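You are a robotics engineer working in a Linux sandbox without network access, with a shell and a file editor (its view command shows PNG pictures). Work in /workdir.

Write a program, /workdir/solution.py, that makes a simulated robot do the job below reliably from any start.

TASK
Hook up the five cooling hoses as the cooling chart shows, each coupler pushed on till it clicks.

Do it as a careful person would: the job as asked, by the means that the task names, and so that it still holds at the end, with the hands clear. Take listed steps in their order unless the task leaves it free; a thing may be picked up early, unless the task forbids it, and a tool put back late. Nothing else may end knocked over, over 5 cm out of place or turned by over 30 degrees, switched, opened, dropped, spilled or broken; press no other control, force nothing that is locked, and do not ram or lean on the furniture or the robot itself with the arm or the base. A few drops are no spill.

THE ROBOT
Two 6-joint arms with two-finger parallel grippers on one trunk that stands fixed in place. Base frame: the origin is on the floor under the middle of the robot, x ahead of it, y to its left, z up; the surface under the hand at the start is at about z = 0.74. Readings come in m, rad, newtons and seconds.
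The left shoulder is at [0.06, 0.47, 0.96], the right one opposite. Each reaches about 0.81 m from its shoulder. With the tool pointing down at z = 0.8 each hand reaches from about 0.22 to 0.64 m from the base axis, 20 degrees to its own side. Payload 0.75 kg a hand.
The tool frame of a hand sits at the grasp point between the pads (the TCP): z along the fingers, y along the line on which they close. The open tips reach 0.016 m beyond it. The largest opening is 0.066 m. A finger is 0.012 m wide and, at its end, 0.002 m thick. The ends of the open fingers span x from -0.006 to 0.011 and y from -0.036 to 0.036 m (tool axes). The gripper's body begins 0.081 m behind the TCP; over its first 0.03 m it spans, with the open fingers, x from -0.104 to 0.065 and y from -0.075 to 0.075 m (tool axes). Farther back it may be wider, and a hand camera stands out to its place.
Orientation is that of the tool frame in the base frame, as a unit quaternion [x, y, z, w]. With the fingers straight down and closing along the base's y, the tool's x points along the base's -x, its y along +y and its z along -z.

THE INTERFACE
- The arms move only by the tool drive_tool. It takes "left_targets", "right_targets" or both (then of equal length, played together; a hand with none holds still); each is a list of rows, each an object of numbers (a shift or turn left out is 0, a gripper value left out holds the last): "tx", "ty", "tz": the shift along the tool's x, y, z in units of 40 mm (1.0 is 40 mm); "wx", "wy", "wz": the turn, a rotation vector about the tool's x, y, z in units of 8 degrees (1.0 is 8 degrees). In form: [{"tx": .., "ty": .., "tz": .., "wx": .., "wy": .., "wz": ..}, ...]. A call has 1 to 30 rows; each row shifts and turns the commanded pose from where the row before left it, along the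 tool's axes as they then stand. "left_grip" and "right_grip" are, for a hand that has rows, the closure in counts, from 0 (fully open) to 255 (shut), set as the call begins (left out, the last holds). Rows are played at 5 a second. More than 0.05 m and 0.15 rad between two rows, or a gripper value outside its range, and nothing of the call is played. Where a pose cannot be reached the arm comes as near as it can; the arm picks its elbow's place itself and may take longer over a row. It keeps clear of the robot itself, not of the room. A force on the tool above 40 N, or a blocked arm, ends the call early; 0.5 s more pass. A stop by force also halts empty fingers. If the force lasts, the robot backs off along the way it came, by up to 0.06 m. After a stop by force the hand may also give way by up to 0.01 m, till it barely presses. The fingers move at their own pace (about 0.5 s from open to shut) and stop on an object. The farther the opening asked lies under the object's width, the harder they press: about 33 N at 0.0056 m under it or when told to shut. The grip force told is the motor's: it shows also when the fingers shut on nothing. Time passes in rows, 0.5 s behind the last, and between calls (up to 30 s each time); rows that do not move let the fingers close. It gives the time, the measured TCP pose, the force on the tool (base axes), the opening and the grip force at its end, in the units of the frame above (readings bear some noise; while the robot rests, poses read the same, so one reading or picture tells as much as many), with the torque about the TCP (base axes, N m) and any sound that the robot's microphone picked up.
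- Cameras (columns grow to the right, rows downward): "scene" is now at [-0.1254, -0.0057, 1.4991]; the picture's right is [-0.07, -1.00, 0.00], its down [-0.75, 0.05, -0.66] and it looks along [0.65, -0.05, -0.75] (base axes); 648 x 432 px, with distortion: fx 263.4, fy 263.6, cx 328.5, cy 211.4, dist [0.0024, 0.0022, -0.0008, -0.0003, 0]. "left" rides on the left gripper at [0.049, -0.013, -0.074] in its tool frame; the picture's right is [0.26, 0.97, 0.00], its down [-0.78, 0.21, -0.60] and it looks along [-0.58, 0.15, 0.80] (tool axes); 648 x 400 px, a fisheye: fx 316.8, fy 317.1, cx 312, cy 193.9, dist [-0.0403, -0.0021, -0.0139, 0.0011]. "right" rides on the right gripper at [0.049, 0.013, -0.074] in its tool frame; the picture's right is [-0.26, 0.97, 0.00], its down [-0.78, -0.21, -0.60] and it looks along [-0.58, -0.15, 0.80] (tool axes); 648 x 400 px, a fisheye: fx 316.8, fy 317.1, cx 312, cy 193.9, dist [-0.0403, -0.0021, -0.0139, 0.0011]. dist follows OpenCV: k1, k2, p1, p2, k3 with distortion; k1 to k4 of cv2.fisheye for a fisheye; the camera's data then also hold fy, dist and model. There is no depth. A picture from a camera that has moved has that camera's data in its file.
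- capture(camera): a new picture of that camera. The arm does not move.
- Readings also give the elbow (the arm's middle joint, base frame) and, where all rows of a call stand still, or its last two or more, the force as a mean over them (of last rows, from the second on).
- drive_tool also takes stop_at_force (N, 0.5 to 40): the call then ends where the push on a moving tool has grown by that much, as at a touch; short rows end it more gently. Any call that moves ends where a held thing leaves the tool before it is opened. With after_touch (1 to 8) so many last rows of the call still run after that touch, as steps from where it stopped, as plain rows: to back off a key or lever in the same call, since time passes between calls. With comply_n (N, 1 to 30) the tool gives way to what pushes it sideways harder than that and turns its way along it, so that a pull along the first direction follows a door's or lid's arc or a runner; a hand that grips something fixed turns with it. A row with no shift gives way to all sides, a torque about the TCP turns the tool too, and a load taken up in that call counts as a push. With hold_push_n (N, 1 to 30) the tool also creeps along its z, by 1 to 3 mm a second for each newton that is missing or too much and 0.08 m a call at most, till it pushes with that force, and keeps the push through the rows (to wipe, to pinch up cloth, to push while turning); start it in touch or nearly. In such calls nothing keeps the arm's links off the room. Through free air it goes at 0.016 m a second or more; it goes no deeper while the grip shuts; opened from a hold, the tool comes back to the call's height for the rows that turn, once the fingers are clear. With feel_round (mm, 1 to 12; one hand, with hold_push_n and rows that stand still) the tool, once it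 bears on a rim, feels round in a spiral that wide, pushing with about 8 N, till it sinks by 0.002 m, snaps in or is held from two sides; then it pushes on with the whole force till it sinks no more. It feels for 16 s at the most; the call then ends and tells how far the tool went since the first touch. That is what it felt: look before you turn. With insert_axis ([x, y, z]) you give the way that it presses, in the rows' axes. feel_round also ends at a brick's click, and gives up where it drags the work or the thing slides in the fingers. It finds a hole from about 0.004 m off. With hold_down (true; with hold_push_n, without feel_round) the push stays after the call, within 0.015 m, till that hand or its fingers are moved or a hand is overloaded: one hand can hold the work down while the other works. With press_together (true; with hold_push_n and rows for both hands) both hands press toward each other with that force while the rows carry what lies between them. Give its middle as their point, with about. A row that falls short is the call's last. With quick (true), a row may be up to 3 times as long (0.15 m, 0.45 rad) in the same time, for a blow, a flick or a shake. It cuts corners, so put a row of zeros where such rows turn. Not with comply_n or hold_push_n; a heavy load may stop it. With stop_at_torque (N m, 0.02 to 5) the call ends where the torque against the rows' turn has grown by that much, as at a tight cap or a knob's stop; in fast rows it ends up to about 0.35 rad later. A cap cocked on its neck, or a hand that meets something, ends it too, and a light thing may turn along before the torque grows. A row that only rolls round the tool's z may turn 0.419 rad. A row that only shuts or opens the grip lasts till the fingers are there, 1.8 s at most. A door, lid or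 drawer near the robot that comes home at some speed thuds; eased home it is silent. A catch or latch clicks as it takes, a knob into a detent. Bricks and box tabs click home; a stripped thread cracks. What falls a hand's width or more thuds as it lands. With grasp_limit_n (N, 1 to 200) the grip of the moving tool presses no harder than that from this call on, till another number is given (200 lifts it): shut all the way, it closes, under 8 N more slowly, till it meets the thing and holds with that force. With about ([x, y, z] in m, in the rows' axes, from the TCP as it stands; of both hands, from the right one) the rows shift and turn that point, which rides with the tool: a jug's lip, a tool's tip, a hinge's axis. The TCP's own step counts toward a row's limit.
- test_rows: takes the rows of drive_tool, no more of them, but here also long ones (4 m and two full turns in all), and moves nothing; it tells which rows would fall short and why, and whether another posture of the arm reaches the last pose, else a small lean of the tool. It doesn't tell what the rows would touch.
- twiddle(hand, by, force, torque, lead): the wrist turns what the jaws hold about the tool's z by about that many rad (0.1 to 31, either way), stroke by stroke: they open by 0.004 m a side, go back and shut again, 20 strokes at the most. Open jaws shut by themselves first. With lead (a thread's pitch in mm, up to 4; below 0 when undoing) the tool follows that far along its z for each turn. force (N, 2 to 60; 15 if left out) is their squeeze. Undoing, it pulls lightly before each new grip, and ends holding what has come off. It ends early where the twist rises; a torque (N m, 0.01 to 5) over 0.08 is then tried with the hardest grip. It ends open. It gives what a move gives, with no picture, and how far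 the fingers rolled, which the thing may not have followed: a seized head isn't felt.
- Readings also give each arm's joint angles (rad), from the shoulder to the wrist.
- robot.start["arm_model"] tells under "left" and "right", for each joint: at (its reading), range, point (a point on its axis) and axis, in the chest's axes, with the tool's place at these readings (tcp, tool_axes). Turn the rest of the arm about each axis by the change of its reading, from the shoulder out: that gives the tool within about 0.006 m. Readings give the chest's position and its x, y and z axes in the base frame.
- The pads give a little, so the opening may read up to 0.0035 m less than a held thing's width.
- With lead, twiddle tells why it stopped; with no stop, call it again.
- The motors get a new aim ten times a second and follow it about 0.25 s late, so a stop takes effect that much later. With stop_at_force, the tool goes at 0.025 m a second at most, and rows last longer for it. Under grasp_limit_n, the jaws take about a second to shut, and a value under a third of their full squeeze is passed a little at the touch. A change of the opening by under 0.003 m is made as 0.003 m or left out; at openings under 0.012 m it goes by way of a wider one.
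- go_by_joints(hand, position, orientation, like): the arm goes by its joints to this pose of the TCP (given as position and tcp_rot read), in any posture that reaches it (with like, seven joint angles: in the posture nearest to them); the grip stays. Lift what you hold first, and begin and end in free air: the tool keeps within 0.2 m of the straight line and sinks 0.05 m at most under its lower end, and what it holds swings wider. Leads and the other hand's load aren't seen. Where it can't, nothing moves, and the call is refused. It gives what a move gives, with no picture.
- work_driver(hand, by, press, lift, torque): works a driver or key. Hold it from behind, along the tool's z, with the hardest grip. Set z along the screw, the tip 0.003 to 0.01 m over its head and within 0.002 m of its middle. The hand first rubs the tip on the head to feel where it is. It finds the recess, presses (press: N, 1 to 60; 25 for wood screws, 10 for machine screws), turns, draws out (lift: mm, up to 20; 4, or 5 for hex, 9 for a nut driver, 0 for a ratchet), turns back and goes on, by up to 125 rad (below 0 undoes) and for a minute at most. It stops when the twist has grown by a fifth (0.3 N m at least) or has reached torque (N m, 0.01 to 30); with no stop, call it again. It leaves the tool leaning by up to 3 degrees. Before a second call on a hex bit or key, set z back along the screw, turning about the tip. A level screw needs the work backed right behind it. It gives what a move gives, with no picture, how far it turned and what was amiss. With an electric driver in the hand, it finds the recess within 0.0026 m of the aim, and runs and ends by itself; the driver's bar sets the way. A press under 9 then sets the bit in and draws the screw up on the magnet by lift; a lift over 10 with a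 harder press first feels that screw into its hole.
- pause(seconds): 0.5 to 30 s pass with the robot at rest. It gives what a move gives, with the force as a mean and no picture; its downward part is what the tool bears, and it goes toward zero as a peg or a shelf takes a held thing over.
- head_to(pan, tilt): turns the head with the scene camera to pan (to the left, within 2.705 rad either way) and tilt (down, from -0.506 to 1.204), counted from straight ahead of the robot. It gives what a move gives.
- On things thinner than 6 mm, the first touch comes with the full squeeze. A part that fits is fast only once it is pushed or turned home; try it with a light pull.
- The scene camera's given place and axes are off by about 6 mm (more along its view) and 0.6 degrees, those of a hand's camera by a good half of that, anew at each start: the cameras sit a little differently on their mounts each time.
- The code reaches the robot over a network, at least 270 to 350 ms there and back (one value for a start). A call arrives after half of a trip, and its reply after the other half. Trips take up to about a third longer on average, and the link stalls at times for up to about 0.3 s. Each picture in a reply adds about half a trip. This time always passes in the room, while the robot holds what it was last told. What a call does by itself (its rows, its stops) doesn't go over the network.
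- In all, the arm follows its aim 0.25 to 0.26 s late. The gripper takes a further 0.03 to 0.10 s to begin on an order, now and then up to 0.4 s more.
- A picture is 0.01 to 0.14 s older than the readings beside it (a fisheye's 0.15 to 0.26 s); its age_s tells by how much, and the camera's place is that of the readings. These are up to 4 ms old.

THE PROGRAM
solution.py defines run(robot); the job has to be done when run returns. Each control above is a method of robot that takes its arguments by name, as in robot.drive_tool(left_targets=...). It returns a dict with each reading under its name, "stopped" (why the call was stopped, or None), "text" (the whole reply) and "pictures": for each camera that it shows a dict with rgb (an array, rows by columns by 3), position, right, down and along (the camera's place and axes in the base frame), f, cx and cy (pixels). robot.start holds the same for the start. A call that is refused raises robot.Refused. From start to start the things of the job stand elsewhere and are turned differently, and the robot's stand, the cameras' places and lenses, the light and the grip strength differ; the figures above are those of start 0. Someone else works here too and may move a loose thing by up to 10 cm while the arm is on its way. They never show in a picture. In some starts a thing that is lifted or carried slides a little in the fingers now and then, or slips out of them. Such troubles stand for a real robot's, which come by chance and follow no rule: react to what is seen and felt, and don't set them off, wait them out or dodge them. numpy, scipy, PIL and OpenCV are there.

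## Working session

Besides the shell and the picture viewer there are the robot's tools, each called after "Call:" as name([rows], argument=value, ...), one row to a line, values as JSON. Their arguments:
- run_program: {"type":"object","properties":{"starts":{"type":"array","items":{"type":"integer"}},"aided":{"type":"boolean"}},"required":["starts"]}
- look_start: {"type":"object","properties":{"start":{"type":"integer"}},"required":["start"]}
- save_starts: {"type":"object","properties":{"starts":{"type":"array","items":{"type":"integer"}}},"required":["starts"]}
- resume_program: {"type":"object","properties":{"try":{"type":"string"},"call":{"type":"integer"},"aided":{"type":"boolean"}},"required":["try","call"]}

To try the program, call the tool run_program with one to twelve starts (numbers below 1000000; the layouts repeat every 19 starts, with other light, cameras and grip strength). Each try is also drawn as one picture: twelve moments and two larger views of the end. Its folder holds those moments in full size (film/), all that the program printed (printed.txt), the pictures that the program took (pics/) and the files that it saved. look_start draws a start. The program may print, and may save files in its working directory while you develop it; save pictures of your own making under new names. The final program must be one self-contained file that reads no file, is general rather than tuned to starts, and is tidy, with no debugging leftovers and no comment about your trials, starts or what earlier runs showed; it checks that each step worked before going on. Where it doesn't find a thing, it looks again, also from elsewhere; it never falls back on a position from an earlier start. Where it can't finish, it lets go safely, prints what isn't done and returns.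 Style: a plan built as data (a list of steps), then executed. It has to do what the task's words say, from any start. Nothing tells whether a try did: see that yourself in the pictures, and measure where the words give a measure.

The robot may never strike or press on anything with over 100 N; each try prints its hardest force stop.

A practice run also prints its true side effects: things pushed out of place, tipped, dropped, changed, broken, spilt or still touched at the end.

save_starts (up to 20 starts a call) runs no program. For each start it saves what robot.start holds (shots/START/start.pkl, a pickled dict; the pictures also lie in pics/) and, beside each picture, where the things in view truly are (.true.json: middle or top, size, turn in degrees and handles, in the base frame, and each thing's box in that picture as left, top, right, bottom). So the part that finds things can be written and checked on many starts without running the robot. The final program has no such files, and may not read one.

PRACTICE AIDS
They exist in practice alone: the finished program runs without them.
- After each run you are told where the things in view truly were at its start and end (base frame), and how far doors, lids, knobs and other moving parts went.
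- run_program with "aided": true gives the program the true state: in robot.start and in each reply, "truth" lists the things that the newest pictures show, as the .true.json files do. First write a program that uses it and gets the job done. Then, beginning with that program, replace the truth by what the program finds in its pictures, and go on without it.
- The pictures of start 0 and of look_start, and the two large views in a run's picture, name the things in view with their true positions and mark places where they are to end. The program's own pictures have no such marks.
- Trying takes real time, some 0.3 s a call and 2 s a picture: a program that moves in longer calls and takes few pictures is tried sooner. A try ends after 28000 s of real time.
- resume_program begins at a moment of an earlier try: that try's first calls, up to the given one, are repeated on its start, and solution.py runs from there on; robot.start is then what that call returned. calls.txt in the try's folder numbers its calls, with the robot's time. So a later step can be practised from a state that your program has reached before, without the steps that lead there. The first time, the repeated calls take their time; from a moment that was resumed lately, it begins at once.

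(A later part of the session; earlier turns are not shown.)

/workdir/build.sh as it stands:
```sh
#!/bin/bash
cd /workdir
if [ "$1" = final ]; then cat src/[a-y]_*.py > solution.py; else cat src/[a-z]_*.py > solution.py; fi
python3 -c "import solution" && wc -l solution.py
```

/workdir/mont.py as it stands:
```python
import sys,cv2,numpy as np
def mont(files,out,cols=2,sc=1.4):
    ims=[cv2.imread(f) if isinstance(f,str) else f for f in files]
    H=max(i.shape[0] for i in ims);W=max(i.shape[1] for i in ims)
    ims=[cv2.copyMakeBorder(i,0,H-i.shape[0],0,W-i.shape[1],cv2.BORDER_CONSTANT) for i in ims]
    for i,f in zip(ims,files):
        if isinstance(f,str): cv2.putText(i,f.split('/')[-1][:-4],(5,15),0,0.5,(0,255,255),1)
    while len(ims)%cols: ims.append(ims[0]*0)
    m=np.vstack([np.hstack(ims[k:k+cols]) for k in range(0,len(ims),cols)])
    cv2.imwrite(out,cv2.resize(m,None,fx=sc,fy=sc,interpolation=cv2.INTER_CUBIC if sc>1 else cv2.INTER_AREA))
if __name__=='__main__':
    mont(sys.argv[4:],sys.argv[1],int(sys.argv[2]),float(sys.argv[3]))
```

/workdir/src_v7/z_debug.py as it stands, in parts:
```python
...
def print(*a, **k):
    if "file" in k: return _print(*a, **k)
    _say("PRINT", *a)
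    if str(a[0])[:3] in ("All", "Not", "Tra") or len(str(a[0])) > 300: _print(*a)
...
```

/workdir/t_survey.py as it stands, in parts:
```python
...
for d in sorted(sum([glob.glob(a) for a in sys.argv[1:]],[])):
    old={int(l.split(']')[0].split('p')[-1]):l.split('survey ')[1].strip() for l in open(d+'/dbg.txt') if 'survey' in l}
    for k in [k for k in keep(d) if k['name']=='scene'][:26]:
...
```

Call:
run_program(starts=[146,127,142,140])

```text
start 146: the program ran to its end; ended at 1053 s after 545 calls; force stops 0; side effects: none; picture: runs/039_start146/film.png
truly, at the start (base frame, m): blue hose middle [0.292, 0.438, 0.746]; blue hose coupler middle [0.418, 0.451, 0.75], turned -110.0 degrees; blue hose coupler middle [0.381, 0.349, 0.75], turned -110.0 degrees; blue hose middle [0.311, 0.11, 0.746]; blue hose coupler middle [0.431, 0.149, 0.75], turned -97.0 degrees; blue hose coupler middle [0.417, 0.042, 0.75], turned -97.0 degrees; black hose middle [0.389, -0.214, 0.751]; black hose coupler middle [0.508, -0.234, 0.751], turned -123.0 degrees; black hose coupler middle [0.474, -0.296, 0.75], turned -109.0 degrees; red hose middle [0.27, 0.181, 0.749]; red hose coupler middle [0.391, 0.2, 0.75], turned -106.0 degrees; red hose coupler middle [0.372, 0.109, 0.75], turned -101.0 degrees; red hose middle [0.382, -0.147, 0.746]; red hose coupler middle [0.457, -0.044, 0.75], turned -62.0 degrees; red hose coupler middle [0.507, -0.14, 0.75], turned -62.0 degrees
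truly, at the end (base frame, m): blue hose middle [0.425, 0.249, 0.776]; blue hose coupler middle [0.525, 0.375, 0.785], turned -89.0 degrees; blue hose coupler middle [0.526, 0.125, 0.785], turned -90.0 degrees; blue hose middle [0.413, 0.275, 0.765]; blue hose coupler middle [0.525, 0.325, 0.785], turned -91.0 degrees; blue hose coupler middle [0.526, 0.225, 0.785], turned -90.0 degrees; black hose middle [0.416, 0.1, 0.764]; black hose coupler middle [0.526, 0.175, 0.785], turned -90.0 degrees; black hose coupler middle [0.526, 0.025, 0.785], turned -91.0 degrees; red hose middle [0.426, -0.048, 0.768]; red hose coupler middle [0.526, 0.075, 0.785], turned -89.0 degrees; red hose coupler middle [0.525, -0.174, 0.784], turned -93.0 degrees; red hose middle [0.412, -0.072, 0.774]; red hose coupler middle [0.526, -0.025, 0.785], turned -91.0 degrees; red hose coupler middle [0.526, -0.125, 0.785], turned -89.0 degrees
All five hoses are hooked up as the chart shows.

start 127: the program ran to its end; ended at 1112 s after 568 calls; force stops 0; side effects: none; picture: runs/039_start127/film.png
truly, at the start (base frame, m): blue hose middle [0.292, 0.438, 0.746]; blue hose coupler middle [0.418, 0.451, 0.75], turned -110.0 degrees; blue hose coupler middle [0.381, 0.349, 0.75], turned -110.0 degrees; blue hose middle [0.311, 0.11, 0.746]; blue hose coupler middle [0.431, 0.149, 0.75], turned -97.0 degrees; blue hose coupler middle [0.417, 0.042, 0.75], turned -97.0 degrees; black hose middle [0.389, -0.214, 0.751]; black hose coupler middle [0.508, -0.234, 0.751], turned -123.0 degrees; black hose coupler middle [0.474, -0.296, 0.75], turned -109.0 degrees; red hose middle [0.27, 0.181, 0.749]; red hose coupler middle [0.39, 0.2, 0.75], turned -106.0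 degrees; red hose coupler middle [0.372, 0.109, 0.75], turned -101.0 degrees; red hose middle [0.382, -0.147, 0.746]; red hose coupler middle [0.457, -0.044, 0.75], turned -62.0 degrees; red hose coupler middle [0.507, -0.14, 0.75], turned -62.0 degrees
truly, at the end (base frame, m): blue hose middle [0.425, 0.25, 0.776]; blue hose coupler middle [0.526, 0.375, 0.785], turned -90.0 degrees; blue hose coupler middle [0.526, 0.125, 0.785], turned -90.0 degrees; blue hose middle [0.413, 0.274, 0.766]; blue hose coupler middle [0.525, 0.325, 0.786], turned -91.0 degrees; blue hose coupler middle [0.525, 0.225, 0.785], turned -90.0 degrees; black hose middle [0.416, 0.1, 0.764]; black hose coupler middle [0.526, 0.175, 0.785], turned -90.0 degrees; black hose coupler middle [0.526, 0.025, 0.785], turned -90.0 degrees; red hose middle [0.441, -0.045, 0.782]; red hose coupler middle [0.526, 0.075, 0.785], turned -88.0 degrees; red hose coupler middle [0.525, -0.175, 0.785], turned -89.0 degrees; red hose middle [0.412, -0.073, 0.774]; red hose coupler middle [0.526, -0.025, 0.785], turned -90.0 degrees; red hose coupler middle [0.526, -0.125, 0.785], turned -90.0 degrees
All five hoses are hooked up as the chart shows.

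start 142: the program ran to its end; ended at 1148 s after 573 calls; force stops 0; side effects: none; picture: runs/039_start142/film.png
truly, at the start (base frame, m): blue hose middle [0.364, 0.36, 0.746]; blue hose coupler middle [0.488, 0.384, 0.75], turned -104.0 degrees; blue hose coupler middle [0.462, 0.28, 0.75], turned -104.0 degrees; blue hose middle [0.291, -0.135, 0.749]; blue hose coupler middle [0.409, -0.102, 0.75], turned -100.0 degrees; blue hose coupler middle [0.4, -0.201, 0.75], turned -98.0 degrees; black hose middle [0.306, -0.371, 0.746]; black hose coupler middle [0.431, -0.355, 0.75], turned -108.0 degrees; black hose coupler middle [0.398, -0.457, 0.75], turned -108.0 degrees; red hose middle [0.326, 0.106, 0.746]; red hose coupler middle [0.435, 0.17, 0.75], turned -85.0 degrees; red hose coupler middle [0.444, 0.062, 0.75], turned -85.0 degrees; red hose middle [0.274, -0.198, 0.746]; red hose coupler middle [0.392, -0.154, 0.75], turned -95.0 degrees; red hose coupler middle [0.383, -0.262, 0.75], turned -95.0 degrees
truly, at the end (base frame, m): blue hose middle [0.363, 0.125, 0.77]; blue hose coupler middle [0.476, 0.175, 0.785], turned -91.0 degrees; blue hose coupler middle [0.476, 0.075, 0.785], turned -90.0 degrees; blue hose middle [0.376, 0.1, 0.767]; blue hose coupler middle [0.476, 0.224, 0.784], turned -88.0 degrees; blue hose coupler middle [0.475, -0.025, 0.785], turned -91.0 degrees; black hose middle [0.366, -0.051, 0.765]; black hose coupler middle [0.476, 0.025, 0.785], turned -91.0 degrees; black hose coupler middle [0.476, -0.125, 0.785], turned -90.0 degrees; red hose middle [0.363, -0.226, 0.771]; red hose coupler middle [0.476, -0.175, 0.786], turned -89.0 degrees; red hose coupler middle [0.476, -0.275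, 0.785], turned -90.0 degrees; red hose middle [0.377, -0.199, 0.766]; red hose coupler middle [0.476, -0.076, 0.785], turned -88.0 degrees; red hose coupler middle [0.476, -0.324, 0.785], turned -92.0 degrees
All five hoses are hooked up as the chart shows.

start 140: the program ran to its end; ended at 1043 s after 519 calls; force stops 0; side effects: none; picture: runs/039_start140/film.png
truly, at the start (base frame, m): blue hose middle [0.433, 0.334, 0.746]; blue hose coupler middle [0.559, 0.329, 0.75], turned -117.0 degrees; blue hose coupler middle [0.509, 0.233, 0.75], turned -117.0 degrees; blue hose middle [0.396, -0.18, 0.746]; blue hose coupler middle [0.513, -0.133, 0.75], turned -94.0 degrees; blue hose coupler middle [0.507, -0.241, 0.75], turned -94.0 degrees; black hose middle [0.328, -0.327, 0.746]; black hose coupler middle [0.433, -0.257, 0.75], turned -82.0 degrees; black hose coupler middle [0.449, -0.364, 0.75], turned -82.0 degrees; red hose middle [0.375, 0.0, 0.746]; red hose coupler middle [0.449, 0.102, 0.75], turned -61.0 degrees; red hose coupler middle [0.501, 0.007, 0.75], turned -61.0 degrees; red hose middle [0.286, -0.141, 0.749]; red hose coupler middle [0.398, -0.106, 0.75], turned -102.0 degrees; red hose coupler middle [0.4, -0.2, 0.751], turned -95.0 degrees
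truly, at the end (base frame, m): blue hose middle [0.413, 0.076, 0.771]; blue hose coupler middle [0.526, 0.125, 0.785], turned -90.0 degrees; blue hose coupler middle [0.526, 0.025, 0.786], turned -90.0 degrees; blue hose middle [0.428, 0.049, 0.765]; blue hose coupler middle [0.526, 0.175, 0.785], turned -90.0 degrees; blue hose coupler middle [0.526, -0.075, 0.785], turned -90.0 degrees; black hose middle [0.415, -0.101, 0.766]; black hose coupler middle [0.526, -0.026, 0.785], turned -88.0 degrees; black hose coupler middle [0.526, -0.175, 0.785], turned -89.0 degrees; red hose middle [0.412, -0.276, 0.771]; red hose coupler middle [0.526, -0.225, 0.785], turned -90.0 degrees; red hose coupler middle [0.526, -0.325, 0.785], turned -89.0 degrees; red hose middle [0.426, -0.25, 0.769]; red hose coupler middle [0.526, -0.125, 0.785], turned -89.0 degrees; red hose coupler middle [0.526, -0.375, 0.785], turned -91.0 degrees
All five hoses are hooked up as the chart shows.
```

```bash
cd /workdir; grep -cE "INJECT lost" runs/039_start*/dbg.txt; grep -E "PRINT|STOPPED|pushed F" runs/039_start*/dbg.txt | grep -v "All five" | sed 's#runs/039_start##; s#/dbg.txt##' | cut -c1-150; ./build.sh final; awk 'length>120{print FILENAME": "FNR}' solution.py; grep -nE "open\(|pickle|imwrite|truth|debug|INJECT|_say" solution.py; cp solution.py final_v8.py; rm -rf src_v8; cp -r src src_v8
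```

```text
runs/039_start127/dbg.txt:3
runs/039_start140/dbg.txt:3
runs/039_start142/dbg.txt:3
runs/039_start146/dbg.txt:3
127:[91 200s p17] STOPPED stopped in row 7 (left hand): the held thing left the tool; the commanded pose is now the measured one
127:[91 200s p17] PRINT pick: the coupler slipped or caught on something
127:[282 570s p52] STOPPED stopped in row 7 (left hand): the held thing left the tool; the commanded pose is now the measured one
127:[282 570s p52] PRINT pick: the coupler slipped or caught on something
142:[196 418s p35] STOPPED stopped in row 5 (right hand): the held thing left the tool; the commanded pose is now the measured one
142:[196 418s p35] PRINT pick: the coupler slipped or caught on something
142:[211 445s p38] STOPPED stopped in row 7 (right hand): the held thing left the tool; the commanded pose is now the measured one
142:[211 445s p38] PRINT pick: the coupler slipped or caught on something
142:[529 1071s p98] STOPPED stopped in row 6 (left hand): the held thing left the tool; the commanded pose is now the measured one
142:[529 1071s p98] PRINT pick: the coupler slipped or caught on something
1786 solution.py
```

Call:
run_program(starts=[148,149,150,151,152,191,154,155,156,157])

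```text
start 148: the program ran to its end; ended at 831 s after 410 calls; force stops 0; side effects: none; picture: runs/040_start148/film.png
truly, at the start (base frame, m): blue hose middle [0.344, 0.247, 0.746]; blue hose coupler middle [0.456, 0.306, 0.75], turned -88.0 degrees; blue hose coupler middle [0.46, 0.198, 0.75], turned -88.0 degrees; blue hose middle [0.315, -0.129, 0.746]; blue hose coupler middle [0.409, -0.045, 0.75], turned -74.0 degrees; blue hose coupler middle [0.44, -0.149, 0.75], turned -74.0 degrees; black hose middle [0.299, -0.293, 0.746]; black hose coupler middle [0.414, -0.242, 0.75], turned -91.0 degrees; black hose coupler middle [0.412, -0.35, 0.75], turned -91.0 degrees; red hose middle [0.379, 0.04, 0.746]; red hose coupler middle [0.499, 0.08, 0.75], turned -97.0 degrees; red hose coupler middle [0.486, -0.027, 0.75], turned -97.0 degrees; red hose middle [0.385, -0.292, 0.777]; red hose coupler middle [0.502, -0.26, 0.75], turned -104.0 degrees; red hose coupler middle [0.476, -0.365, 0.75], turned -103.0 degrees
truly, at the end (base frame, m): blue hose middle [0.413, 0.075, 0.768]; blue hose coupler middle [0.525, 0.125, 0.786], turned -90.0 degrees; blue hose coupler middle [0.526, 0.025, 0.785], turned -90.0 degrees; blue hose middle [0.427, 0.05, 0.765]; blue hose coupler middle [0.526, 0.175, 0.785], turned -89.0 degrees; blue hose coupler middle [0.526, -0.075, 0.785], turned -91.0 degrees; black hose middle [0.415, -0.099, 0.767]; black hose coupler middle [0.525, -0.025, 0.785], turned -90.0 degrees; black hose coupler middle [0.526, -0.175, 0.784], turned -91.0 degrees; red hose middle [0.412, -0.278, 0.778]; red hose coupler middle [0.526, -0.225, 0.785], turned -91.0 degrees; red hose coupler middle [0.526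, -0.325, 0.785], turned -90.0 degrees; red hose middle [0.431, -0.261, 0.776]; red hose coupler middle [0.526, -0.126, 0.785], turned -87.0 degrees; red hose coupler middle [0.526, -0.375, 0.785], turned -90.0 degrees
All five hoses are hooked up as the chart shows.

start 149: the program ran to its end; ended at 930 s after 463 calls; force stops 0; side effects: none; picture: runs/040_start149/film.png
truly, at the start (base frame, m): blue hose middle [0.391, 0.296, 0.749]; blue hose coupler middle [0.498, 0.353, 0.75], turned -90.0 degrees; blue hose coupler middle [0.512, 0.256, 0.75], turned -84.0 degrees; blue hose middle [0.336, 0.205, 0.751]; blue hose coupler middle [0.426, 0.326, 0.753], turned -58.0 degrees; blue hose coupler middle [0.458, 0.141, 0.75], turned -88.0 degrees; black hose middle [0.316, -0.098, 0.746]; black hose coupler middle [0.438, -0.052, 0.75], turned -99.0 degrees; black hose coupler middle [0.421, -0.159, 0.75], turned -99.0 degrees; red hose middle [0.305, 0.241, 0.749]; red hose coupler middle [0.413, 0.297, 0.75], turned -89.0 degrees; red hose coupler middle [0.424, 0.193, 0.75], turned -90.0 degrees; red hose middle [0.256, 0.052, 0.745]; red hose coupler middle [0.381, 0.071, 0.75], turned -106.0 degrees; red hose coupler middle [0.35, -0.032, 0.75], turned -107.0 degrees
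truly, at the end (base frame, m): blue hose middle [0.412, 0.277, 0.77]; blue hose coupler middle [0.526, 0.325, 0.785], turned -90.0 degrees; blue hose coupler middle [0.525, 0.225, 0.786], turned -91.0 degrees; blue hose middle [0.428, 0.249, 0.764]; blue hose coupler middle [0.526, 0.375, 0.785], turned -89.0 degrees; blue hose coupler middle [0.526, 0.126, 0.785], turned -91.0 degrees; black hose middle [0.416, 0.094, 0.766]; black hose coupler middle [0.526, 0.175, 0.785], turned -90.0 degrees; black hose coupler middle [0.526, 0.025, 0.785], turned -90.0 degrees; red hose middle [0.426, -0.049, 0.771]; red hose coupler middle [0.526, 0.075, 0.785], turned -89.0 degrees; red hose coupler middle [0.526, -0.174, 0.785], turned -91.0 degrees; red hose middle [0.412, -0.078, 0.774]; red hose coupler middle [0.526, -0.025, 0.785], turned -90.0 degrees; red hose coupler middle [0.526, -0.125, 0.785], turned -89.0 degrees
All five hoses are hooked up as the chart shows.

start 150: the program ran to its end; ended at 790 s after 402 calls; force stops 1, the hardest at 40 N; side effects: none; picture: runs/040_start150/film.png
truly, at the start (base frame, m): blue hose middle [0.385, 0.279, 0.746]; blue hose coupler middle [0.508, 0.308, 0.75], turned -102.0 degrees; blue hose coupler middle [0.486, 0.203, 0.75], turned -102.0 degrees; blue hose middle [0.38, -0.157, 0.746]; blue hose coupler middle [0.459, -0.057, 0.75], turned -63.0 degrees; blue hose coupler middle [0.506, -0.154, 0.75], turned -64.0 degrees; black hose middle [0.307, -0.414, 0.746]; black hose coupler middle [0.425, -0.369, 0.75], turned -94.0 degrees; black hose coupler middle [0.417, -0.477, 0.75], turned -94.0 degrees; red hose middle [0.299, 0.069, 0.746]; red hose coupler middle [0.42, 0.104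, 0.75], turned -99.0 degrees; red hose coupler middle [0.403, -0.003, 0.75], turned -99.0 degrees; red hose middle [0.28, -0.191, 0.749]; red hose coupler middle [0.398, -0.138, 0.751], turned -88.0 degrees; red hose coupler middle [0.391, -0.239, 0.75], turned -87.0 degrees
truly, at the end (base frame, m): blue hose middle [0.412, 0.077, 0.774]; blue hose coupler middle [0.526, 0.125, 0.786], turned -90.0 degrees; blue hose coupler middle [0.526, 0.025, 0.785], turned -91.0 degrees; blue hose middle [0.426, 0.049, 0.771]; blue hose coupler middle [0.526, 0.175, 0.785], turned -89.0 degrees; blue hose coupler middle [0.526, -0.075, 0.785], turned -90.0 degrees; black hose middle [0.416, -0.1, 0.764]; black hose coupler middle [0.526, -0.025, 0.785], turned -89.0 degrees; black hose coupler middle [0.526, -0.175, 0.785], turned -90.0 degrees; red hose middle [0.425, -0.251, 0.776]; red hose coupler middle [0.526, -0.125, 0.786], turned -89.0 degrees; red hose coupler middle [0.526, -0.375, 0.785], turned -90.0 degrees; red hose middle [0.414, -0.276, 0.766]; red hose coupler middle [0.526, -0.225, 0.785], turned -89.0 degrees; red hose coupler middle [0.526, -0.325, 0.785], turned -89.0 degrees
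All five hoses are hooked up as the chart shows.

start 151: the program ran to its end; ended at 967 s after 451 calls; force stops 0; side effects: none; picture: runs/040_start151/film.png
truly, at the start (base frame, m): blue hose middle [0.289, 0.358, 0.746]; blue hose coupler middle [0.416, 0.363, 0.75], turned -113.0 degrees; blue hose coupler middle [0.373, 0.263, 0.75], turned -113.0 degrees; blue hose middle [0.306, -0.082, 0.746]; blue hose coupler middle [0.429, -0.035, 0.75], turned -92.0 degrees; blue hose coupler middle [0.411, -0.143, 0.75], turned -90.0 degrees; black hose middle [0.288, -0.342, 0.746]; black hose coupler middle [0.389, -0.267, 0.75], turned -79.0 degrees; black hose coupler middle [0.411, -0.373, 0.75], turned -79.0 degrees; red hose middle [0.305, 0.082, 0.746]; red hose coupler middle [0.385, 0.18, 0.75], turned -65.0 degrees; red hose coupler middle [0.431, 0.082, 0.75], turned -65.0 degrees; red hose middle [0.294, -0.064, 0.749]; red hose coupler middle [0.395, 0.004, 0.75], turned -81.0 degrees; red hose coupler middle [0.416, -0.084, 0.75], turned -75.0 degrees
truly, at the end (base frame, m): blue hose middle [0.376, 0.149, 0.771]; blue hose coupler middle [0.476, 0.275, 0.785], turned -89.0 degrees; blue hose coupler middle [0.475, 0.025, 0.785], turned -91.0 degrees; blue hose middle [0.362, 0.177, 0.775]; blue hose coupler middle [0.476, 0.225, 0.786], turned -90.0 degrees; blue hose coupler middle [0.476, 0.125, 0.785], turned -90.0 degrees; black hose middle [0.366, 0.0, 0.764]; black hose coupler middle [0.476, 0.075, 0.785], turned -90.0 degrees; black hose coupler middle [0.476, -0.075, 0.785], turned -89.0 degrees; red hose middle [0.364, -0.175, 0.765]; red hose coupler middle [0.476, -0.125, 0.785], turned -91.0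 degrees; red hose coupler middle [0.476, -0.225, 0.785], turned -90.0 degrees; red hose middle [0.375, -0.151, 0.775]; red hose coupler middle [0.476, -0.026, 0.785], turned -88.0 degrees; red hose coupler middle [0.476, -0.275, 0.785], turned -90.0 degrees
All five hoses are hooked up as the chart shows.

start 152: the program ran to its end; ended at 888 s after 459 calls; force stops 1, the hardest at 40 N; side effects: none; picture: runs/040_start152/film.png
truly, at the start (base frame, m): blue hose middle [0.302, 0.373, 0.746]; blue hose coupler middle [0.389, 0.465, 0.75], turned -69.0 degrees; blue hose coupler middle [0.428, 0.364, 0.75], turned -69.0 degrees; blue hose middle [0.334, 0.041, 0.746]; blue hose coupler middle [0.395, 0.153, 0.75], turned -58.0 degrees; blue hose coupler middle [0.47, 0.043, 0.75], turned -66.0 degrees; black hose middle [0.383, -0.28, 0.746]; black hose coupler middle [0.453, -0.175, 0.75], turned -59.0 degrees; black hose coupler middle [0.509, -0.268, 0.75], turned -59.0 degrees; red hose middle [0.313, 0.184, 0.746]; red hose coupler middle [0.37, 0.297, 0.75], turned -53.0 degrees; red hose coupler middle [0.437, 0.212, 0.75], turned -54.0 degrees; red hose middle [0.296, -0.068, 0.751]; red hose coupler middle [0.367, 0.015, 0.751], turned 158.0 degrees; red hose coupler middle [0.393, -0.049, 0.75], turned 83.0 degrees
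truly, at the end (base frame, m): blue hose middle [0.425, 0.251, 0.775]; blue hose coupler middle [0.526, 0.375, 0.785], turned -90.0 degrees; blue hose coupler middle [0.526, 0.125, 0.785], turned -91.0 degrees; blue hose middle [0.413, 0.275, 0.765]; blue hose coupler middle [0.526, 0.325, 0.785], turned -90.0 degrees; blue hose coupler middle [0.525, 0.225, 0.785], turned -90.0 degrees; black hose middle [0.416, 0.099, 0.764]; black hose coupler middle [0.526, 0.175, 0.785], turned -90.0 degrees; black hose coupler middle [0.526, 0.025, 0.785], turned -90.0 degrees; red hose middle [0.425, -0.05, 0.777]; red hose coupler middle [0.526, 0.075, 0.785], turned -90.0 degrees; red hose coupler middle [0.526, -0.175, 0.786], turned -90.0 degrees; red hose middle [0.412, -0.081, 0.774]; red hose coupler middle [0.526, -0.125, 0.785], turned 91.0 degrees; red hose coupler middle [0.523, -0.026, 0.785], turned 92.0 degrees
plug: the coupler slipped or caught on something
All five hoses are hooked up as the chart shows.

start 191: the program ran to its end; ended at 1011 s after 522 calls; force stops 0; side effects: none; picture: runs/040_start191/film.png
truly, at the start (base frame, m): blue hose middle [0.298, 0.319, 0.746]; blue hose coupler middle [0.393, 0.402, 0.75], turned -74.0 degrees; blue hose coupler middle [0.422, 0.298, 0.75], turned -74.0 degrees; blue hose middle [0.32, 0.047, 0.749]; blue hose coupler middle [0.435, 0.029, 0.75], turned -121.0 degrees; blue hose coupler middle [0.418, -0.015, 0.75], turned -99.0 degrees; black hose middle [0.343, -0.357, 0.746]; black hose coupler middle [0.461, -0.309, 0.75], turned -93.0 degrees; black hose coupler middle [0.454, -0.417, 0.75], turned -93.0 degrees; red hose middle [0.291, 0.137, 0.748]; red hose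 coupler middle [0.396, 0.215, 0.75], turned -73.0 degrees; red hose coupler middle [0.404, 0.121, 0.752], turned -68.0 degrees; red hose middle [0.295, -0.203, 0.746]; red hose coupler middle [0.392, -0.122, 0.75], turned -75.0 degrees; red hose coupler middle [0.419, -0.226, 0.75], turned -75.0 degrees
truly, at the end (base frame, m): blue hose middle [0.376, 0.149, 0.772]; blue hose coupler middle [0.475, 0.274, 0.785], turned -88.0 degrees; blue hose coupler middle [0.476, 0.025, 0.785], turned -91.0 degrees; blue hose middle [0.362, 0.178, 0.775]; blue hose coupler middle [0.476, 0.225, 0.785], turned -90.0 degrees; blue hose coupler middle [0.476, 0.125, 0.786], turned -92.0 degrees; black hose middle [0.365, 0.0, 0.768]; black hose coupler middle [0.476, 0.075, 0.785], turned -91.0 degrees; black hose coupler middle [0.476, -0.075, 0.785], turned -89.0 degrees; red hose middle [0.363, -0.175, 0.772]; red hose coupler middle [0.476, -0.225, 0.785], turned 90.0 degrees; red hose coupler middle [0.476, -0.125, 0.785], turned 91.0 degrees; red hose middle [0.377, -0.15, 0.765]; red hose coupler middle [0.476, -0.025, 0.785], turned -89.0 degrees; red hose coupler middle [0.476, -0.275, 0.785], turned -90.0 degrees
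pick: something lies in the fingers' way
pick: something lies in the fingers' way
pick: something lies in the fingers' way
pick: the coupler slipped or caught on something
All five hoses are hooked up as the chart shows.

start 154: the program ran to its end; ended at 844 s after 431 calls; force stops 1, the hardest at 40 N; side effects: none; picture: runs/040_start154/film.png
truly, at the start (base frame, m): blue hose middle [0.323, 0.318, 0.746]; blue hose coupler middle [0.449, 0.319, 0.75], turned -115.0 degrees; blue hose coupler middle [0.404, 0.221, 0.75], turned -115.0 degrees; blue hose middle [0.327, -0.02, 0.749]; blue hose coupler middle [0.446, -0.014, 0.75], turned -113.0 degrees; blue hose coupler middle [0.427, -0.09, 0.75], turned -102.0 degrees; black hose middle [0.337, -0.364, 0.746]; black hose coupler middle [0.458, -0.33, 0.75], turned -99.0 degrees; black hose coupler middle [0.44, -0.436, 0.75], turned -99.0 degrees; red hose middle [0.358, -0.006, 0.746]; red hose coupler middle [0.466, 0.058, 0.75], turned -84.0 degrees; red hose coupler middle [0.477, -0.049, 0.75], turned -84.0 degrees; red hose middle [0.378, -0.179, 0.746]; red hose coupler middle [0.504, -0.173, 0.75], turned -113.0 degrees; red hose coupler middle [0.463, -0.272, 0.75], turned -113.0 degrees
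truly, at the end (base frame, m): blue hose middle [0.426, 0.098, 0.77]; blue hose coupler middle [0.526, 0.225, 0.785], turned -88.0 degrees; blue hose coupler middle [0.526, -0.025, 0.785], turned -91.0 degrees; blue hose middle [0.412, 0.127, 0.774]; blue hose coupler middle [0.526, 0.175, 0.785], turned -90.0 degrees; blue hose coupler middle [0.526, 0.075, 0.785], turned -90.0 degrees; black hose middle [0.416, -0.049, 0.764]; black hose coupler middle [0.526, 0.025, 0.785], turned -90.0 degrees; black hose coupler middle [0.526, -0.125, 0.785], turned -90.0 degrees; red hose middle [0.414, -0.223, 0.765]; red hose coupler middle [0.525, -0.175, 0.786], turned -91.0 degrees; red hose coupler middle [0.526, -0.275, 0.785], turned -91.0 degrees; red hose middle [0.425, -0.2, 0.775]; red hose coupler middle [0.526, -0.075, 0.785], turned -90.0 degrees; red hose coupler middle [0.526, -0.325, 0.786], turned -91.0 degrees
All five hoses are hooked up as the chart shows.

start 155: the program ran to its end; ended at 802 s after 421 calls; force stops 0; side effects: none; picture: runs/040_start155/film.png
truly, at the start (base frame, m): blue hose middle [0.273, 0.392, 0.746]; blue hose coupler middle [0.398, 0.378, 0.75], turned -122.0 degrees; blue hose coupler middle [0.341, 0.286, 0.75], turned -122.0 degrees; blue hose middle [0.329, -0.01, 0.746]; blue hose coupler middle [0.422, 0.06, 0.75], turned -85.0 degrees; blue hose coupler middle [0.461, -0.051, 0.75], turned -88.0 degrees; black hose middle [0.329, -0.363, 0.746]; black hose coupler middle [0.448, -0.32, 0.75], turned -95.0 degrees; black hose coupler middle [0.438, -0.427, 0.75], turned -95.0 degrees; red hose middle [0.259, 0.203, 0.746]; red hose coupler middle [0.385, 0.211, 0.75], turned -112.0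 degrees; red hose coupler middle [0.345, 0.111, 0.75], turned -112.0 degrees; red hose middle [0.322, -0.013, 0.752]; red hose coupler middle [0.454, 0.002, 0.75], turned -107.0 degrees; red hose coupler middle [0.407, -0.1, 0.75], turned -107.0 degrees
truly, at the end (base frame, m): blue hose middle [0.362, 0.177, 0.775]; blue hose coupler middle [0.475, 0.225, 0.786], turned -90.0 degrees; blue hose coupler middle [0.476, 0.125, 0.785], turned -91.0 degrees; blue hose middle [0.376, 0.149, 0.772]; blue hose coupler middle [0.476, 0.275, 0.785], turned -88.0 degrees; blue hose coupler middle [0.476, 0.025, 0.786], turned -91.0 degrees; black hose middle [0.366, 0.001, 0.764]; black hose coupler middle [0.476, 0.075, 0.785], turned -91.0 degrees; black hose coupler middle [0.476, -0.075, 0.785], turned -90.0 degrees; red hose middle [0.375, -0.149, 0.775]; red hose coupler middle [0.476, -0.025, 0.785], turned -90.0 degrees; red hose coupler middle [0.476, -0.275, 0.785], turned -91.0 degrees; red hose middle [0.364, -0.175, 0.765]; red hose coupler middle [0.476, -0.125, 0.785], turned -90.0 degrees; red hose coupler middle [0.476, -0.225, 0.785], turned -90.0 degrees
All five hoses are hooked up as the chart shows.

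start 156: the program ran to its end; ended at 856 s after 419 calls; force stops 0; side effects: none; picture: runs/040_start156/film.png
truly, at the start (base frame, m): blue hose middle [0.307, 0.284, 0.746]; blue hose coupler middle [0.385, 0.384, 0.75], turned -63.0 degrees; blue hose coupler middle [0.434, 0.287, 0.75], turned -63.0 degrees; blue hose middle [0.293, -0.093, 0.749]; blue hose coupler middle [0.403, -0.033, 0.75], turned -86.0 degrees; blue hose coupler middle [0.411, -0.14, 0.75], turned -87.0 degrees; black hose middle [0.333, -0.358, 0.746]; black hose coupler middle [0.437, -0.287, 0.75], turned -81.0 degrees; black hose coupler middle [0.454, -0.393, 0.75], turned -81.0 degrees; red hose middle [0.304, 0.089, 0.746]; red hose coupler middle [0.389, 0.183, 0.75], turned -67.0 degrees; red hose coupler middle [0.431, 0.083, 0.75], turned -67.0 degrees; red hose middle [0.307, -0.165, 0.746]; red hose coupler middle [0.409, -0.09, 0.75], turned -79.0 degrees; red hose coupler middle [0.429, -0.196, 0.75], turned -79.0 degrees; cooling chart middle [0.772, -0.073, 0.873], turned -91.0 degrees
truly, at the end (base frame, m): blue hose middle [0.376, 0.149, 0.771]; blue hose coupler middle [0.476, 0.275, 0.785], turned -89.0 degrees; blue hose coupler middle [0.476, 0.025, 0.785], turned -91.0 degrees; blue hose middle [0.362, 0.178, 0.775]; blue hose coupler middle [0.476, 0.225, 0.785], turned -90.0 degrees; blue hose coupler middle [0.476, 0.125, 0.786], turned -91.0 degrees; black hose middle [0.365, 0.0, 0.768]; black hose coupler middle [0.476, 0.075, 0.785], turned -90.0 degrees; black hose coupler middle [0.476, -0.075, 0.785], turned -89.0 degrees; red hose middle [0.363, -0.176, 0.768]; red hose coupler middle [0.476, -0.125, 0.785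], turned -90.0 degrees; red hose coupler middle [0.476, -0.225, 0.785], turned -90.0 degrees; red hose middle [0.377, -0.149, 0.765]; red hose coupler middle [0.476, -0.025, 0.785], turned -89.0 degrees; red hose coupler middle [0.476, -0.275, 0.785], turned -91.0 degrees
All five hoses are hooked up as the chart shows.

start 157: the program ran to its end; ended at 938 s after 456 calls; force stops 0; side effects: none; picture: runs/040_start157/film.png
truly, at the start (base frame, m): blue hose middle [0.411, 0.326, 0.746]; blue hose coupler middle [0.537, 0.307, 0.75], turned -124.0 degrees; blue hose coupler middle [0.477, 0.217, 0.75], turned -124.0 degrees; blue hose middle [0.37, -0.109, 0.746]; blue hose coupler middle [0.497, -0.093, 0.75], turned -109.0 degrees; blue hose coupler middle [0.461, -0.195, 0.75], turned -107.0 degrees; black hose middle [0.283, -0.32, 0.746]; black hose coupler middle [0.408, -0.303, 0.75], turned -107.0 degrees; black hose coupler middle [0.376, -0.406, 0.75], turned -107.0 degrees; red hose middle [0.313, 0.094, 0.746]; red hose coupler middle [0.423, 0.157, 0.75], turned -86.0 degrees; red hose coupler middle [0.431, 0.049, 0.75], turned -86.0 degrees; red hose middle [0.322, -0.174, 0.749]; red hose coupler middle [0.445, -0.143, 0.75], turned -101.0 degrees; red hose coupler middle [0.423, -0.249, 0.75], turned -102.0 degrees
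truly, at the end (base frame, m): blue hose middle [0.425, 0.099, 0.777]; blue hose coupler middle [0.526, 0.225, 0.785], turned -89.0 degrees; blue hose coupler middle [0.526, -0.025, 0.785], turned -90.0 degrees; blue hose middle [0.414, 0.124, 0.766]; blue hose coupler middle [0.526, 0.175, 0.785], turned -90.0 degrees; blue hose coupler middle [0.526, 0.075, 0.786], turned -89.0 degrees; black hose middle [0.416, -0.049, 0.766]; black hose coupler middle [0.526, 0.025, 0.786], turned -91.0 degrees; black hose coupler middle [0.526, -0.125, 0.785], turned -90.0 degrees; red hose middle [0.425, -0.2, 0.775]; red hose coupler middle [0.526, -0.075, 0.786], turned -89.0 degrees; red hose coupler middle [0.526, -0.325, 0.785], turned -90.0 degrees; red hose middle [0.414, -0.224, 0.766]; red hose coupler middle [0.526, -0.175, 0.785], turned -90.0 degrees; red hose coupler middle [0.526, -0.275, 0.785], turned -89.0 degrees
pick: the coupler slipped or caught on something
All five hoses are hooked up as the chart shows.
```

```bash
cd /workdir; D=runs/040_start152; ls $D/pics | grep png | tr '\n' ' '; echo; cat $D/printed.txt; awk '{printf "%s %s %s; ", $1,$2,substr($4,1,3)}' $D/calls.txt | cut -c1-7000 | tail -c 3200; ls $D/film
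```

```text
000_left.png 000_right.png 000_scene.png 005_scene.png 009_left.png 012_left.png 019_right.png 023_right.png 026_right.png 028_right.png 032_scene.png 035_left.png 037_left.png 062_scene.png 065_right.png 067_right.png 080_right.png 082_right.png 108_scene.png 110_right.png 112_right.png 119_right.png 121_right.png 145_scene.png 147_left.png 149_left.png 162_left.png 164_left.png 188_scene.png 190_left.png 192_left.png 206_scene.png 208_left.png 210_left.png 216_left.png 219_left.png 240_scene.png 242_right.png 244_right.png 263_scene.png 265_left.png 267_left.png 278_left.png 280_left.png 302_scene.png 304_left.png 306_left.png 312_left.png 314_left.png 338_scene.png 340_left.png 342_left.png 353_left.png 355_left.png 377_scene.png 379_left.png 381_left.png 387_left.png 389_left.png 410_scene.png 412_left.png 414_left.png 427_left.png 429_left.png 451_scene.png 453_right.png 455_right.png 469_scene.png 471_right.png 473_right.png 479_right.png 481_right.png 504_scene.png 505_scene.png 
plug: the coupler slipped or caught on something
All five hoses are hooked up as the chart shows.
ri; 247 496.4 dri; 248 497.6 dri; 249 499.3 dri; 250 500.7 dri; 251 502.1 dri; 252 503.6 dri; 253 505.0 dri; 254 508.0 dri; 255 511.1 dri; 256 514.1 dri; 257 515.5 dri; 258 517.0 dri; 259 518.4 dri; 260 519.8 dri; 261 521.2 dri; 262 522.9 dri; 263 524.8 go_; 264 525.1 cap; 265 531.9 dri; 266 532.2 cap; 267 534.1 dri; 268 534.4 cap; 269 536.1 dri; 270 537.3 dri; 271 538.7 dri; 272 540.9 dri; 273 543.2 dri; 274 543.5 cap; 275 546.8 dri; 276 547.1 cap; 277 549.6 dri; 278 550.8 dri; 279 552.0 dri; 280 553.2 dri; 281 554.5 dri; 282 555.9 dri; 283 557.3 dri; 284 558.7 dri; 285 560.2 dri; 286 561.6 dri; 287 564.6 dri; 288 567.7 dri; 289 570.7 dri; 290 573.7 dri; 291 575.1 dri; 292 576.5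 dri; 293 578.2 dri; 294 579.6 dri; 295 581.1 dri; 296 582.7 dri; 297 585.0 go_; 298 585.3 cap; 299 591.7 dri; 300 592.0 cap; 301 594.5 dri; 302 594.8 cap; 303 596.5 dri; 304 598.4 dri; 305 599.8 dri; 306 603.8 dri; 307 609.3 dri; 308 612.1 dri; 309 613.9 pau; 310 620.8 dri; 311 621.8 dri; 312 622.1 cap; 313 624.8 dri; 314 625.1 cap; 315 627.3 dri; 316 628.3 dri; 317 629.5 dri; 318 630.7 dri; 319 632.0 dri; 320 633.4 dri; 321 634.8 dri; 322 636.2 dri; 323 637.7 dri; 324 639.1 dri; 325 642.2 dri; 326 645.3 dri; 327 648.3 dri; 328 649.8 dri; 329 651.2 dri; 330 652.6 dri; 331 654.1 dri; 332 655.5 dri; 333 657.1 dri; 334 659.1 go_; 335 659.5 cap; 336 664.5 dri; 337 664.8 cap; 338 666.6 dri; 339 666.9 cap; 340 668.6 dri; 341 669.8 dri; 342 671.2 dri; 343 673.4 dri; 344 676.4 dri; 345 676.7 cap; 346 679.9 dri; 347 680.2 cap; 348 682.8 dri; 349 684.0 dri; 350 685.2 dri; 351 686.4 dri; 352 687.6 dri; 353 689.1 dri; 354 690.5 dri; 355 692.0 dri; 356 693.4 dri; 357 694.9 dri; 358 697.9 dri; 359 701.0 dri; 360 702.4 dri; 361 703.9 dri; 362 705.3 dri; 363 706.7 dri; 364 708.1 dri; 365 709.8 dri; 366 711.9 go_; 367 712.2 cap; 368 717.5 dri; 369 717.8 cap; 370 720.9 dri; 371 721.2 cap; 372 722.9 dri; 373 724.9 dri; 374 726.4 dri; 375 731.6 dri; 376 737.0 dri; 377 744.0 dri; 378 748.1 dri; 379 749.9 pau; 380 756.8 dri; 381 757.9 dri; 382 759.0 dri; 383 759.2 cap; 384 762.3 dri; 385 762.7 cap; 386 765.2 dri; 387 766.4 dri; 388 767.6 dri; 389 768.8 dri; 390 770.0 dri; 391 771.5 dri; 392 772.9 dri; 393 774.3 dri; 394 775.7 dri; 395 777.2 dri; 396 780.2 dri; 397 783.2 dri; 398 786.2 dri; 399 787.7 dri; 400 789.1 dri; 401 790.5 dri; 402 792.0 dri; 403 793.4 dri; 404 795.0 dri; 405 797.2 go_; 406 797.6 cap; 407 803.9 dri; 408 804.2 cap; 409 806.1 dri; 410 806.4 cap; 411 807.9 dri; 412 809.2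 dri; 413 810.6 dri; 414 812.8 dri; 415 815.6 dri; 416 816.9 dri; 417 819.1 dri; 418 820.3 dri; 419 821.7 dri; 420 823.2 dri; 421 824.8 dri; 422 826.6 dri; 423 828.7 go_; 424 829.0 cap; 425 835.2 dri; 426 835.5 cap; 427 837.3 dri; 428 837.6 cap; 429 839.1 dri; 430 840.3 dri; 431 841.7 dri; 432 844.0 dri; 433 847.0 dri; 434 847.3 cap; 435 849.9 dri; 436 850.2 cap; 437 852.4 dri; 438 853.6 dri; 439 854.6 dri; 440 855.7 dri; 441 857.0 dri; 442 858.4 dri; 443 859.8 dri; 444 861.2 dri; 445 862.7 dri; 446 864.1 dri; 447 867.2 dri; 448 870.2 dri; 449 873.2 dri; 450 876.3 dri; 451 877.7 dri; 452 879.3 dri; 453 880.7 dri; 454 882.2 dri; 455 883.6 dri; 456 885.2 dri; 457 887.2 go_; 458 887.5 cap; 459 888.0 cap; 
00_0s.png
01_42s.png
02_89s.png
03_150s.png
04_231s.png
05_318s.png
06_448s.png
07_553s.png
08_654s.png
09_750s.png
10_829s.png
11_888s.png
```

View /workdir/runs/040_start152/film.png

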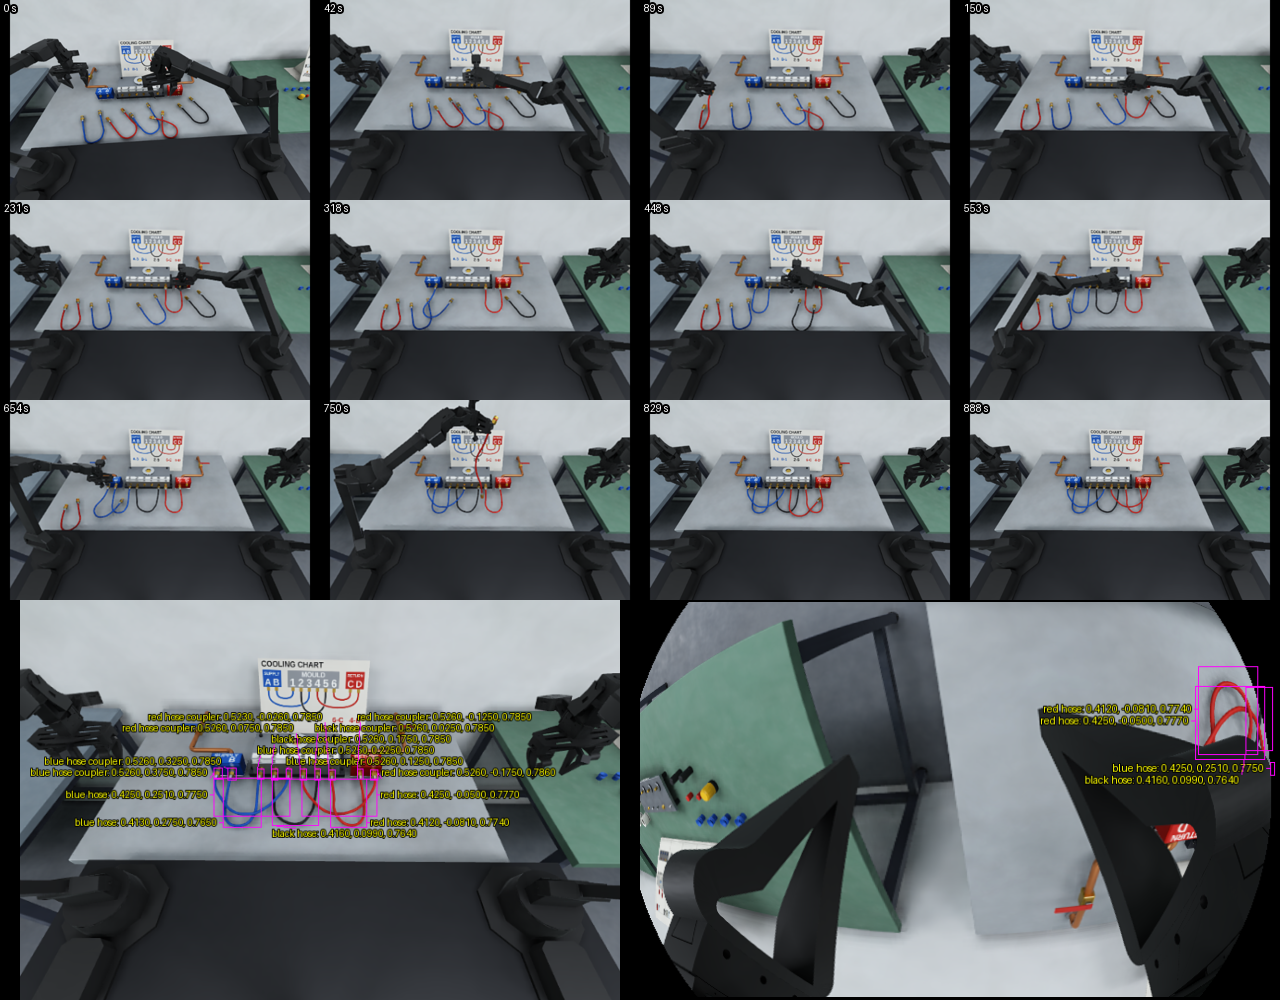

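```bash
cd /workdir; D=runs/040_start152; awk 'NR>=52 && NR<=135{printf "%s %.1f %s; ", $1,$2-p,substr($4,1,3)} {p=$2}' $D/calls.txt; python3 mont.py v/m.png 2 1 $D/pics/082_right.png $D/pics/119_right.png $D/pics/121_right.png $D/pics/481_right.png
```

```text
52 0.3 cap; 53 1.6 dri; 54 1.3 dri; 55 1.4 dri; 56 2.2 dri; 57 5.5 dri; 58 3.0 dri; 59 1.8 pau; 60 6.8 dri; 61 1.6 dri; 62 0.3 cap; 63 3.0 dri; 64 0.3 cap; 65 2.6 dri; 66 1.0 dri; 67 1.2 dri; 68 1.3 dri; 69 1.2 dri; 70 1.4 dri; 71 1.6 dri; 72 1.4 dri; 73 1.5 dri; 74 1.4 dri; 75 3.0 dri; 76 3.0 dri; 77 3.1 dri; 78 3.0 dri; 79 1.4 dri; 80 1.5 dri; 81 1.4 dri; 82 1.4 dri; 83 1.4 dri; 84 1.7 dri; 85 2.3 go_; 86 0.3 cap; 87 7.0 dri; 88 0.3 cap; 89 2.0 dri; 90 0.3 cap; 91 1.9 dri; 92 1.2 dri; 93 1.4 dri; 94 2.3 dri; 95 2.0 dri; 96 0.3 cap; 97 3.0 dri; 98 0.4 cap; 99 2.2 dri; 100 1.2 dri; 101 1.2 dri; 102 1.3 dri; 103 1.2 dri; 104 1.4 dri; 105 1.5 dri; 106 1.4 dri; 107 1.4 dri; 108 1.4 dri; 109 3.0 dri; 110 3.1 dri; 111 3.0 dri; 112 1.4 dri; 113 1.4 dri; 114 1.4 dri; 115 1.5 dri; 116 1.4 dri; 117 1.6 dri; 118 2.1 go_; 119 0.4 cap; 120 8.7 dri; 121 0.3 cap; 122 1.8 dri; 123 0.3 cap; 124 1.7 dri; 125 1.2 dri; 126 1.4 dri; 127 2.2 dri; 128 5.5 dri; 129 3.0 dri; 130 1.8 pau; 131 6.8 dri; 132 1.4 dri; 133 1.0 dri; 134 0.3 cap; 135 2.8 dri; 
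```

View /workdir/v/m.png

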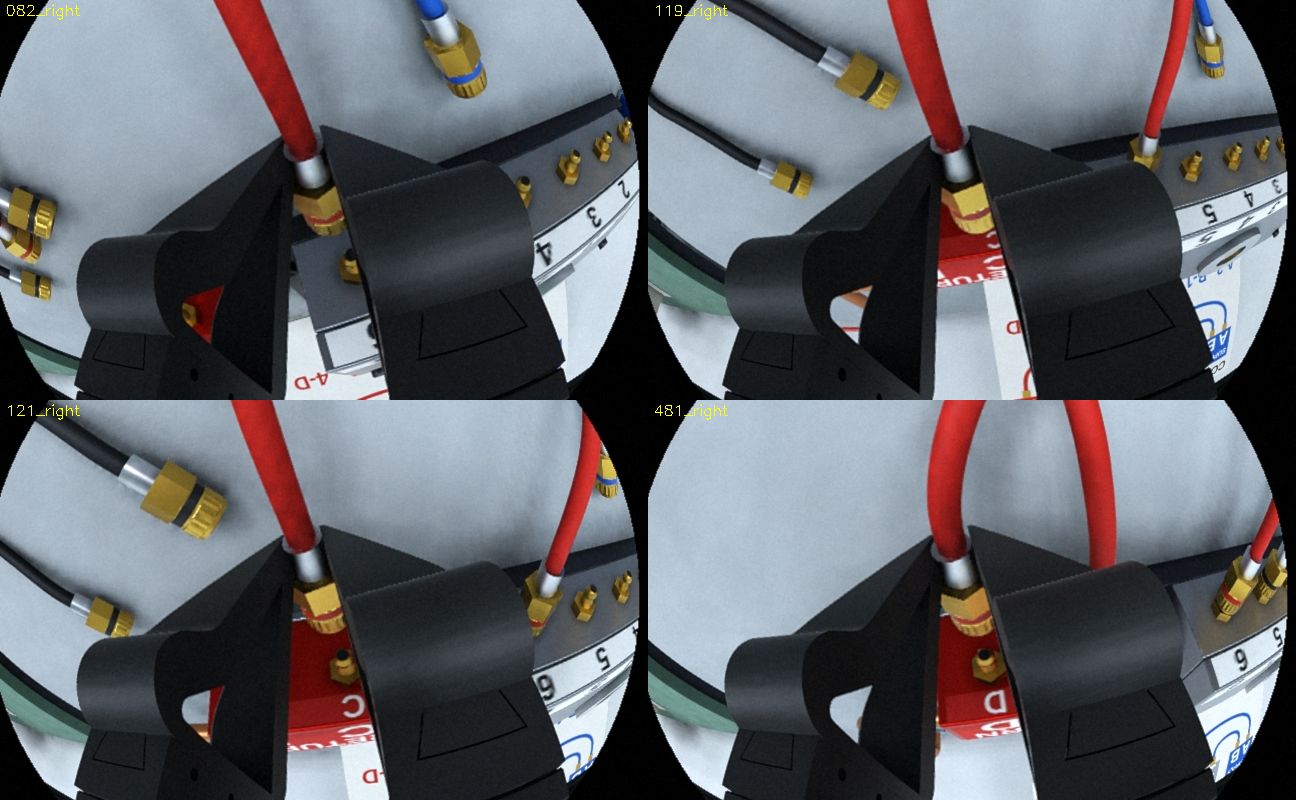

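```bash
cd /workdir; cat > solution.py <<'E'
def run(robot):
    s = robot.start
    print({k: s.get(k) for k in ("time_s", "heard", "stopped", "right_position", "right_wrist_force", "right_finger_gap")})
E
```

```text
(no output)
```

Call:
resume_program(try="040_start152", call=86)

```text
start 152: the program ran to its end; ended at 186 s after 0 calls; force stops 0; side effects: none; picture: runs/041_start152/film.png
truly, at the start (base frame, m): blue hose middle [0.302, 0.373, 0.746]; blue hose coupler middle [0.389, 0.465, 0.75], turned -69.0 degrees; blue hose coupler middle [0.428, 0.364, 0.75], turned -69.0 degrees; blue hose middle [0.334, 0.041, 0.746]; blue hose coupler middle [0.395, 0.153, 0.75], turned -58.0 degrees; blue hose coupler middle [0.47, 0.043, 0.75], turned -66.0 degrees; black hose middle [0.383, -0.28, 0.746]; black hose coupler middle [0.453, -0.175, 0.75], turned -59.0 degrees; black hose coupler middle [0.509, -0.268, 0.75], turned -59.0 degrees; red hose middle [0.313, 0.184, 0.746]; red hose coupler middle [0.37, 0.297, 0.75], turned -53.0 degrees; red hose coupler middle [0.437, 0.212, 0.75], turned -54.0 degrees; red hose middle [0.296, -0.068, 0.751]; red hose coupler middle [0.367, 0.015, 0.751], turned 158.0 degrees; red hose coupler middle [0.393, -0.049, 0.75], turned 83.0 degrees
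truly, at the end (base frame, m): blue hose middle [0.302, 0.373, 0.746]; blue hose coupler middle [0.389, 0.465, 0.75], turned -69.0 degrees; blue hose coupler middle [0.428, 0.364, 0.75], turned -69.0 degrees; blue hose middle [0.335, 0.04, 0.746]; blue hose coupler middle [0.395, 0.153, 0.75], turned -58.0 degrees; blue hose coupler middle [0.47, 0.043, 0.75], turned -65.0 degrees; black hose middle [0.383, -0.28, 0.746]; black hose coupler middle [0.453, -0.175, 0.75], turned -59.0 degrees; black hose coupler middle [0.509, -0.268, 0.75], turned -59.0 degrees; red hose middle [0.293, 0.56, 0.746]; red hose coupler middle [0.375, 0.628, 0.75], turned -85.0 degrees; red hose coupler middle [0.424, 0.567, 0.75], turned -67.0 degrees; red hose middle [0.389, -0.081, 0.765]; red hose coupler middle [0.458, -0.207, 0.753], turned 54.0 degrees; red hose coupler middle [0.526, -0.025, 0.785], turned 90.0 degrees
{'time_s': 185.7, 'heard': None, 'stopped': None, 'right_position': [0.3003, -0.4992, 1.0458], 'right_wrist_force': [6.0, 0.9, 2.3], 'right_finger_gap': 0.0659}
```

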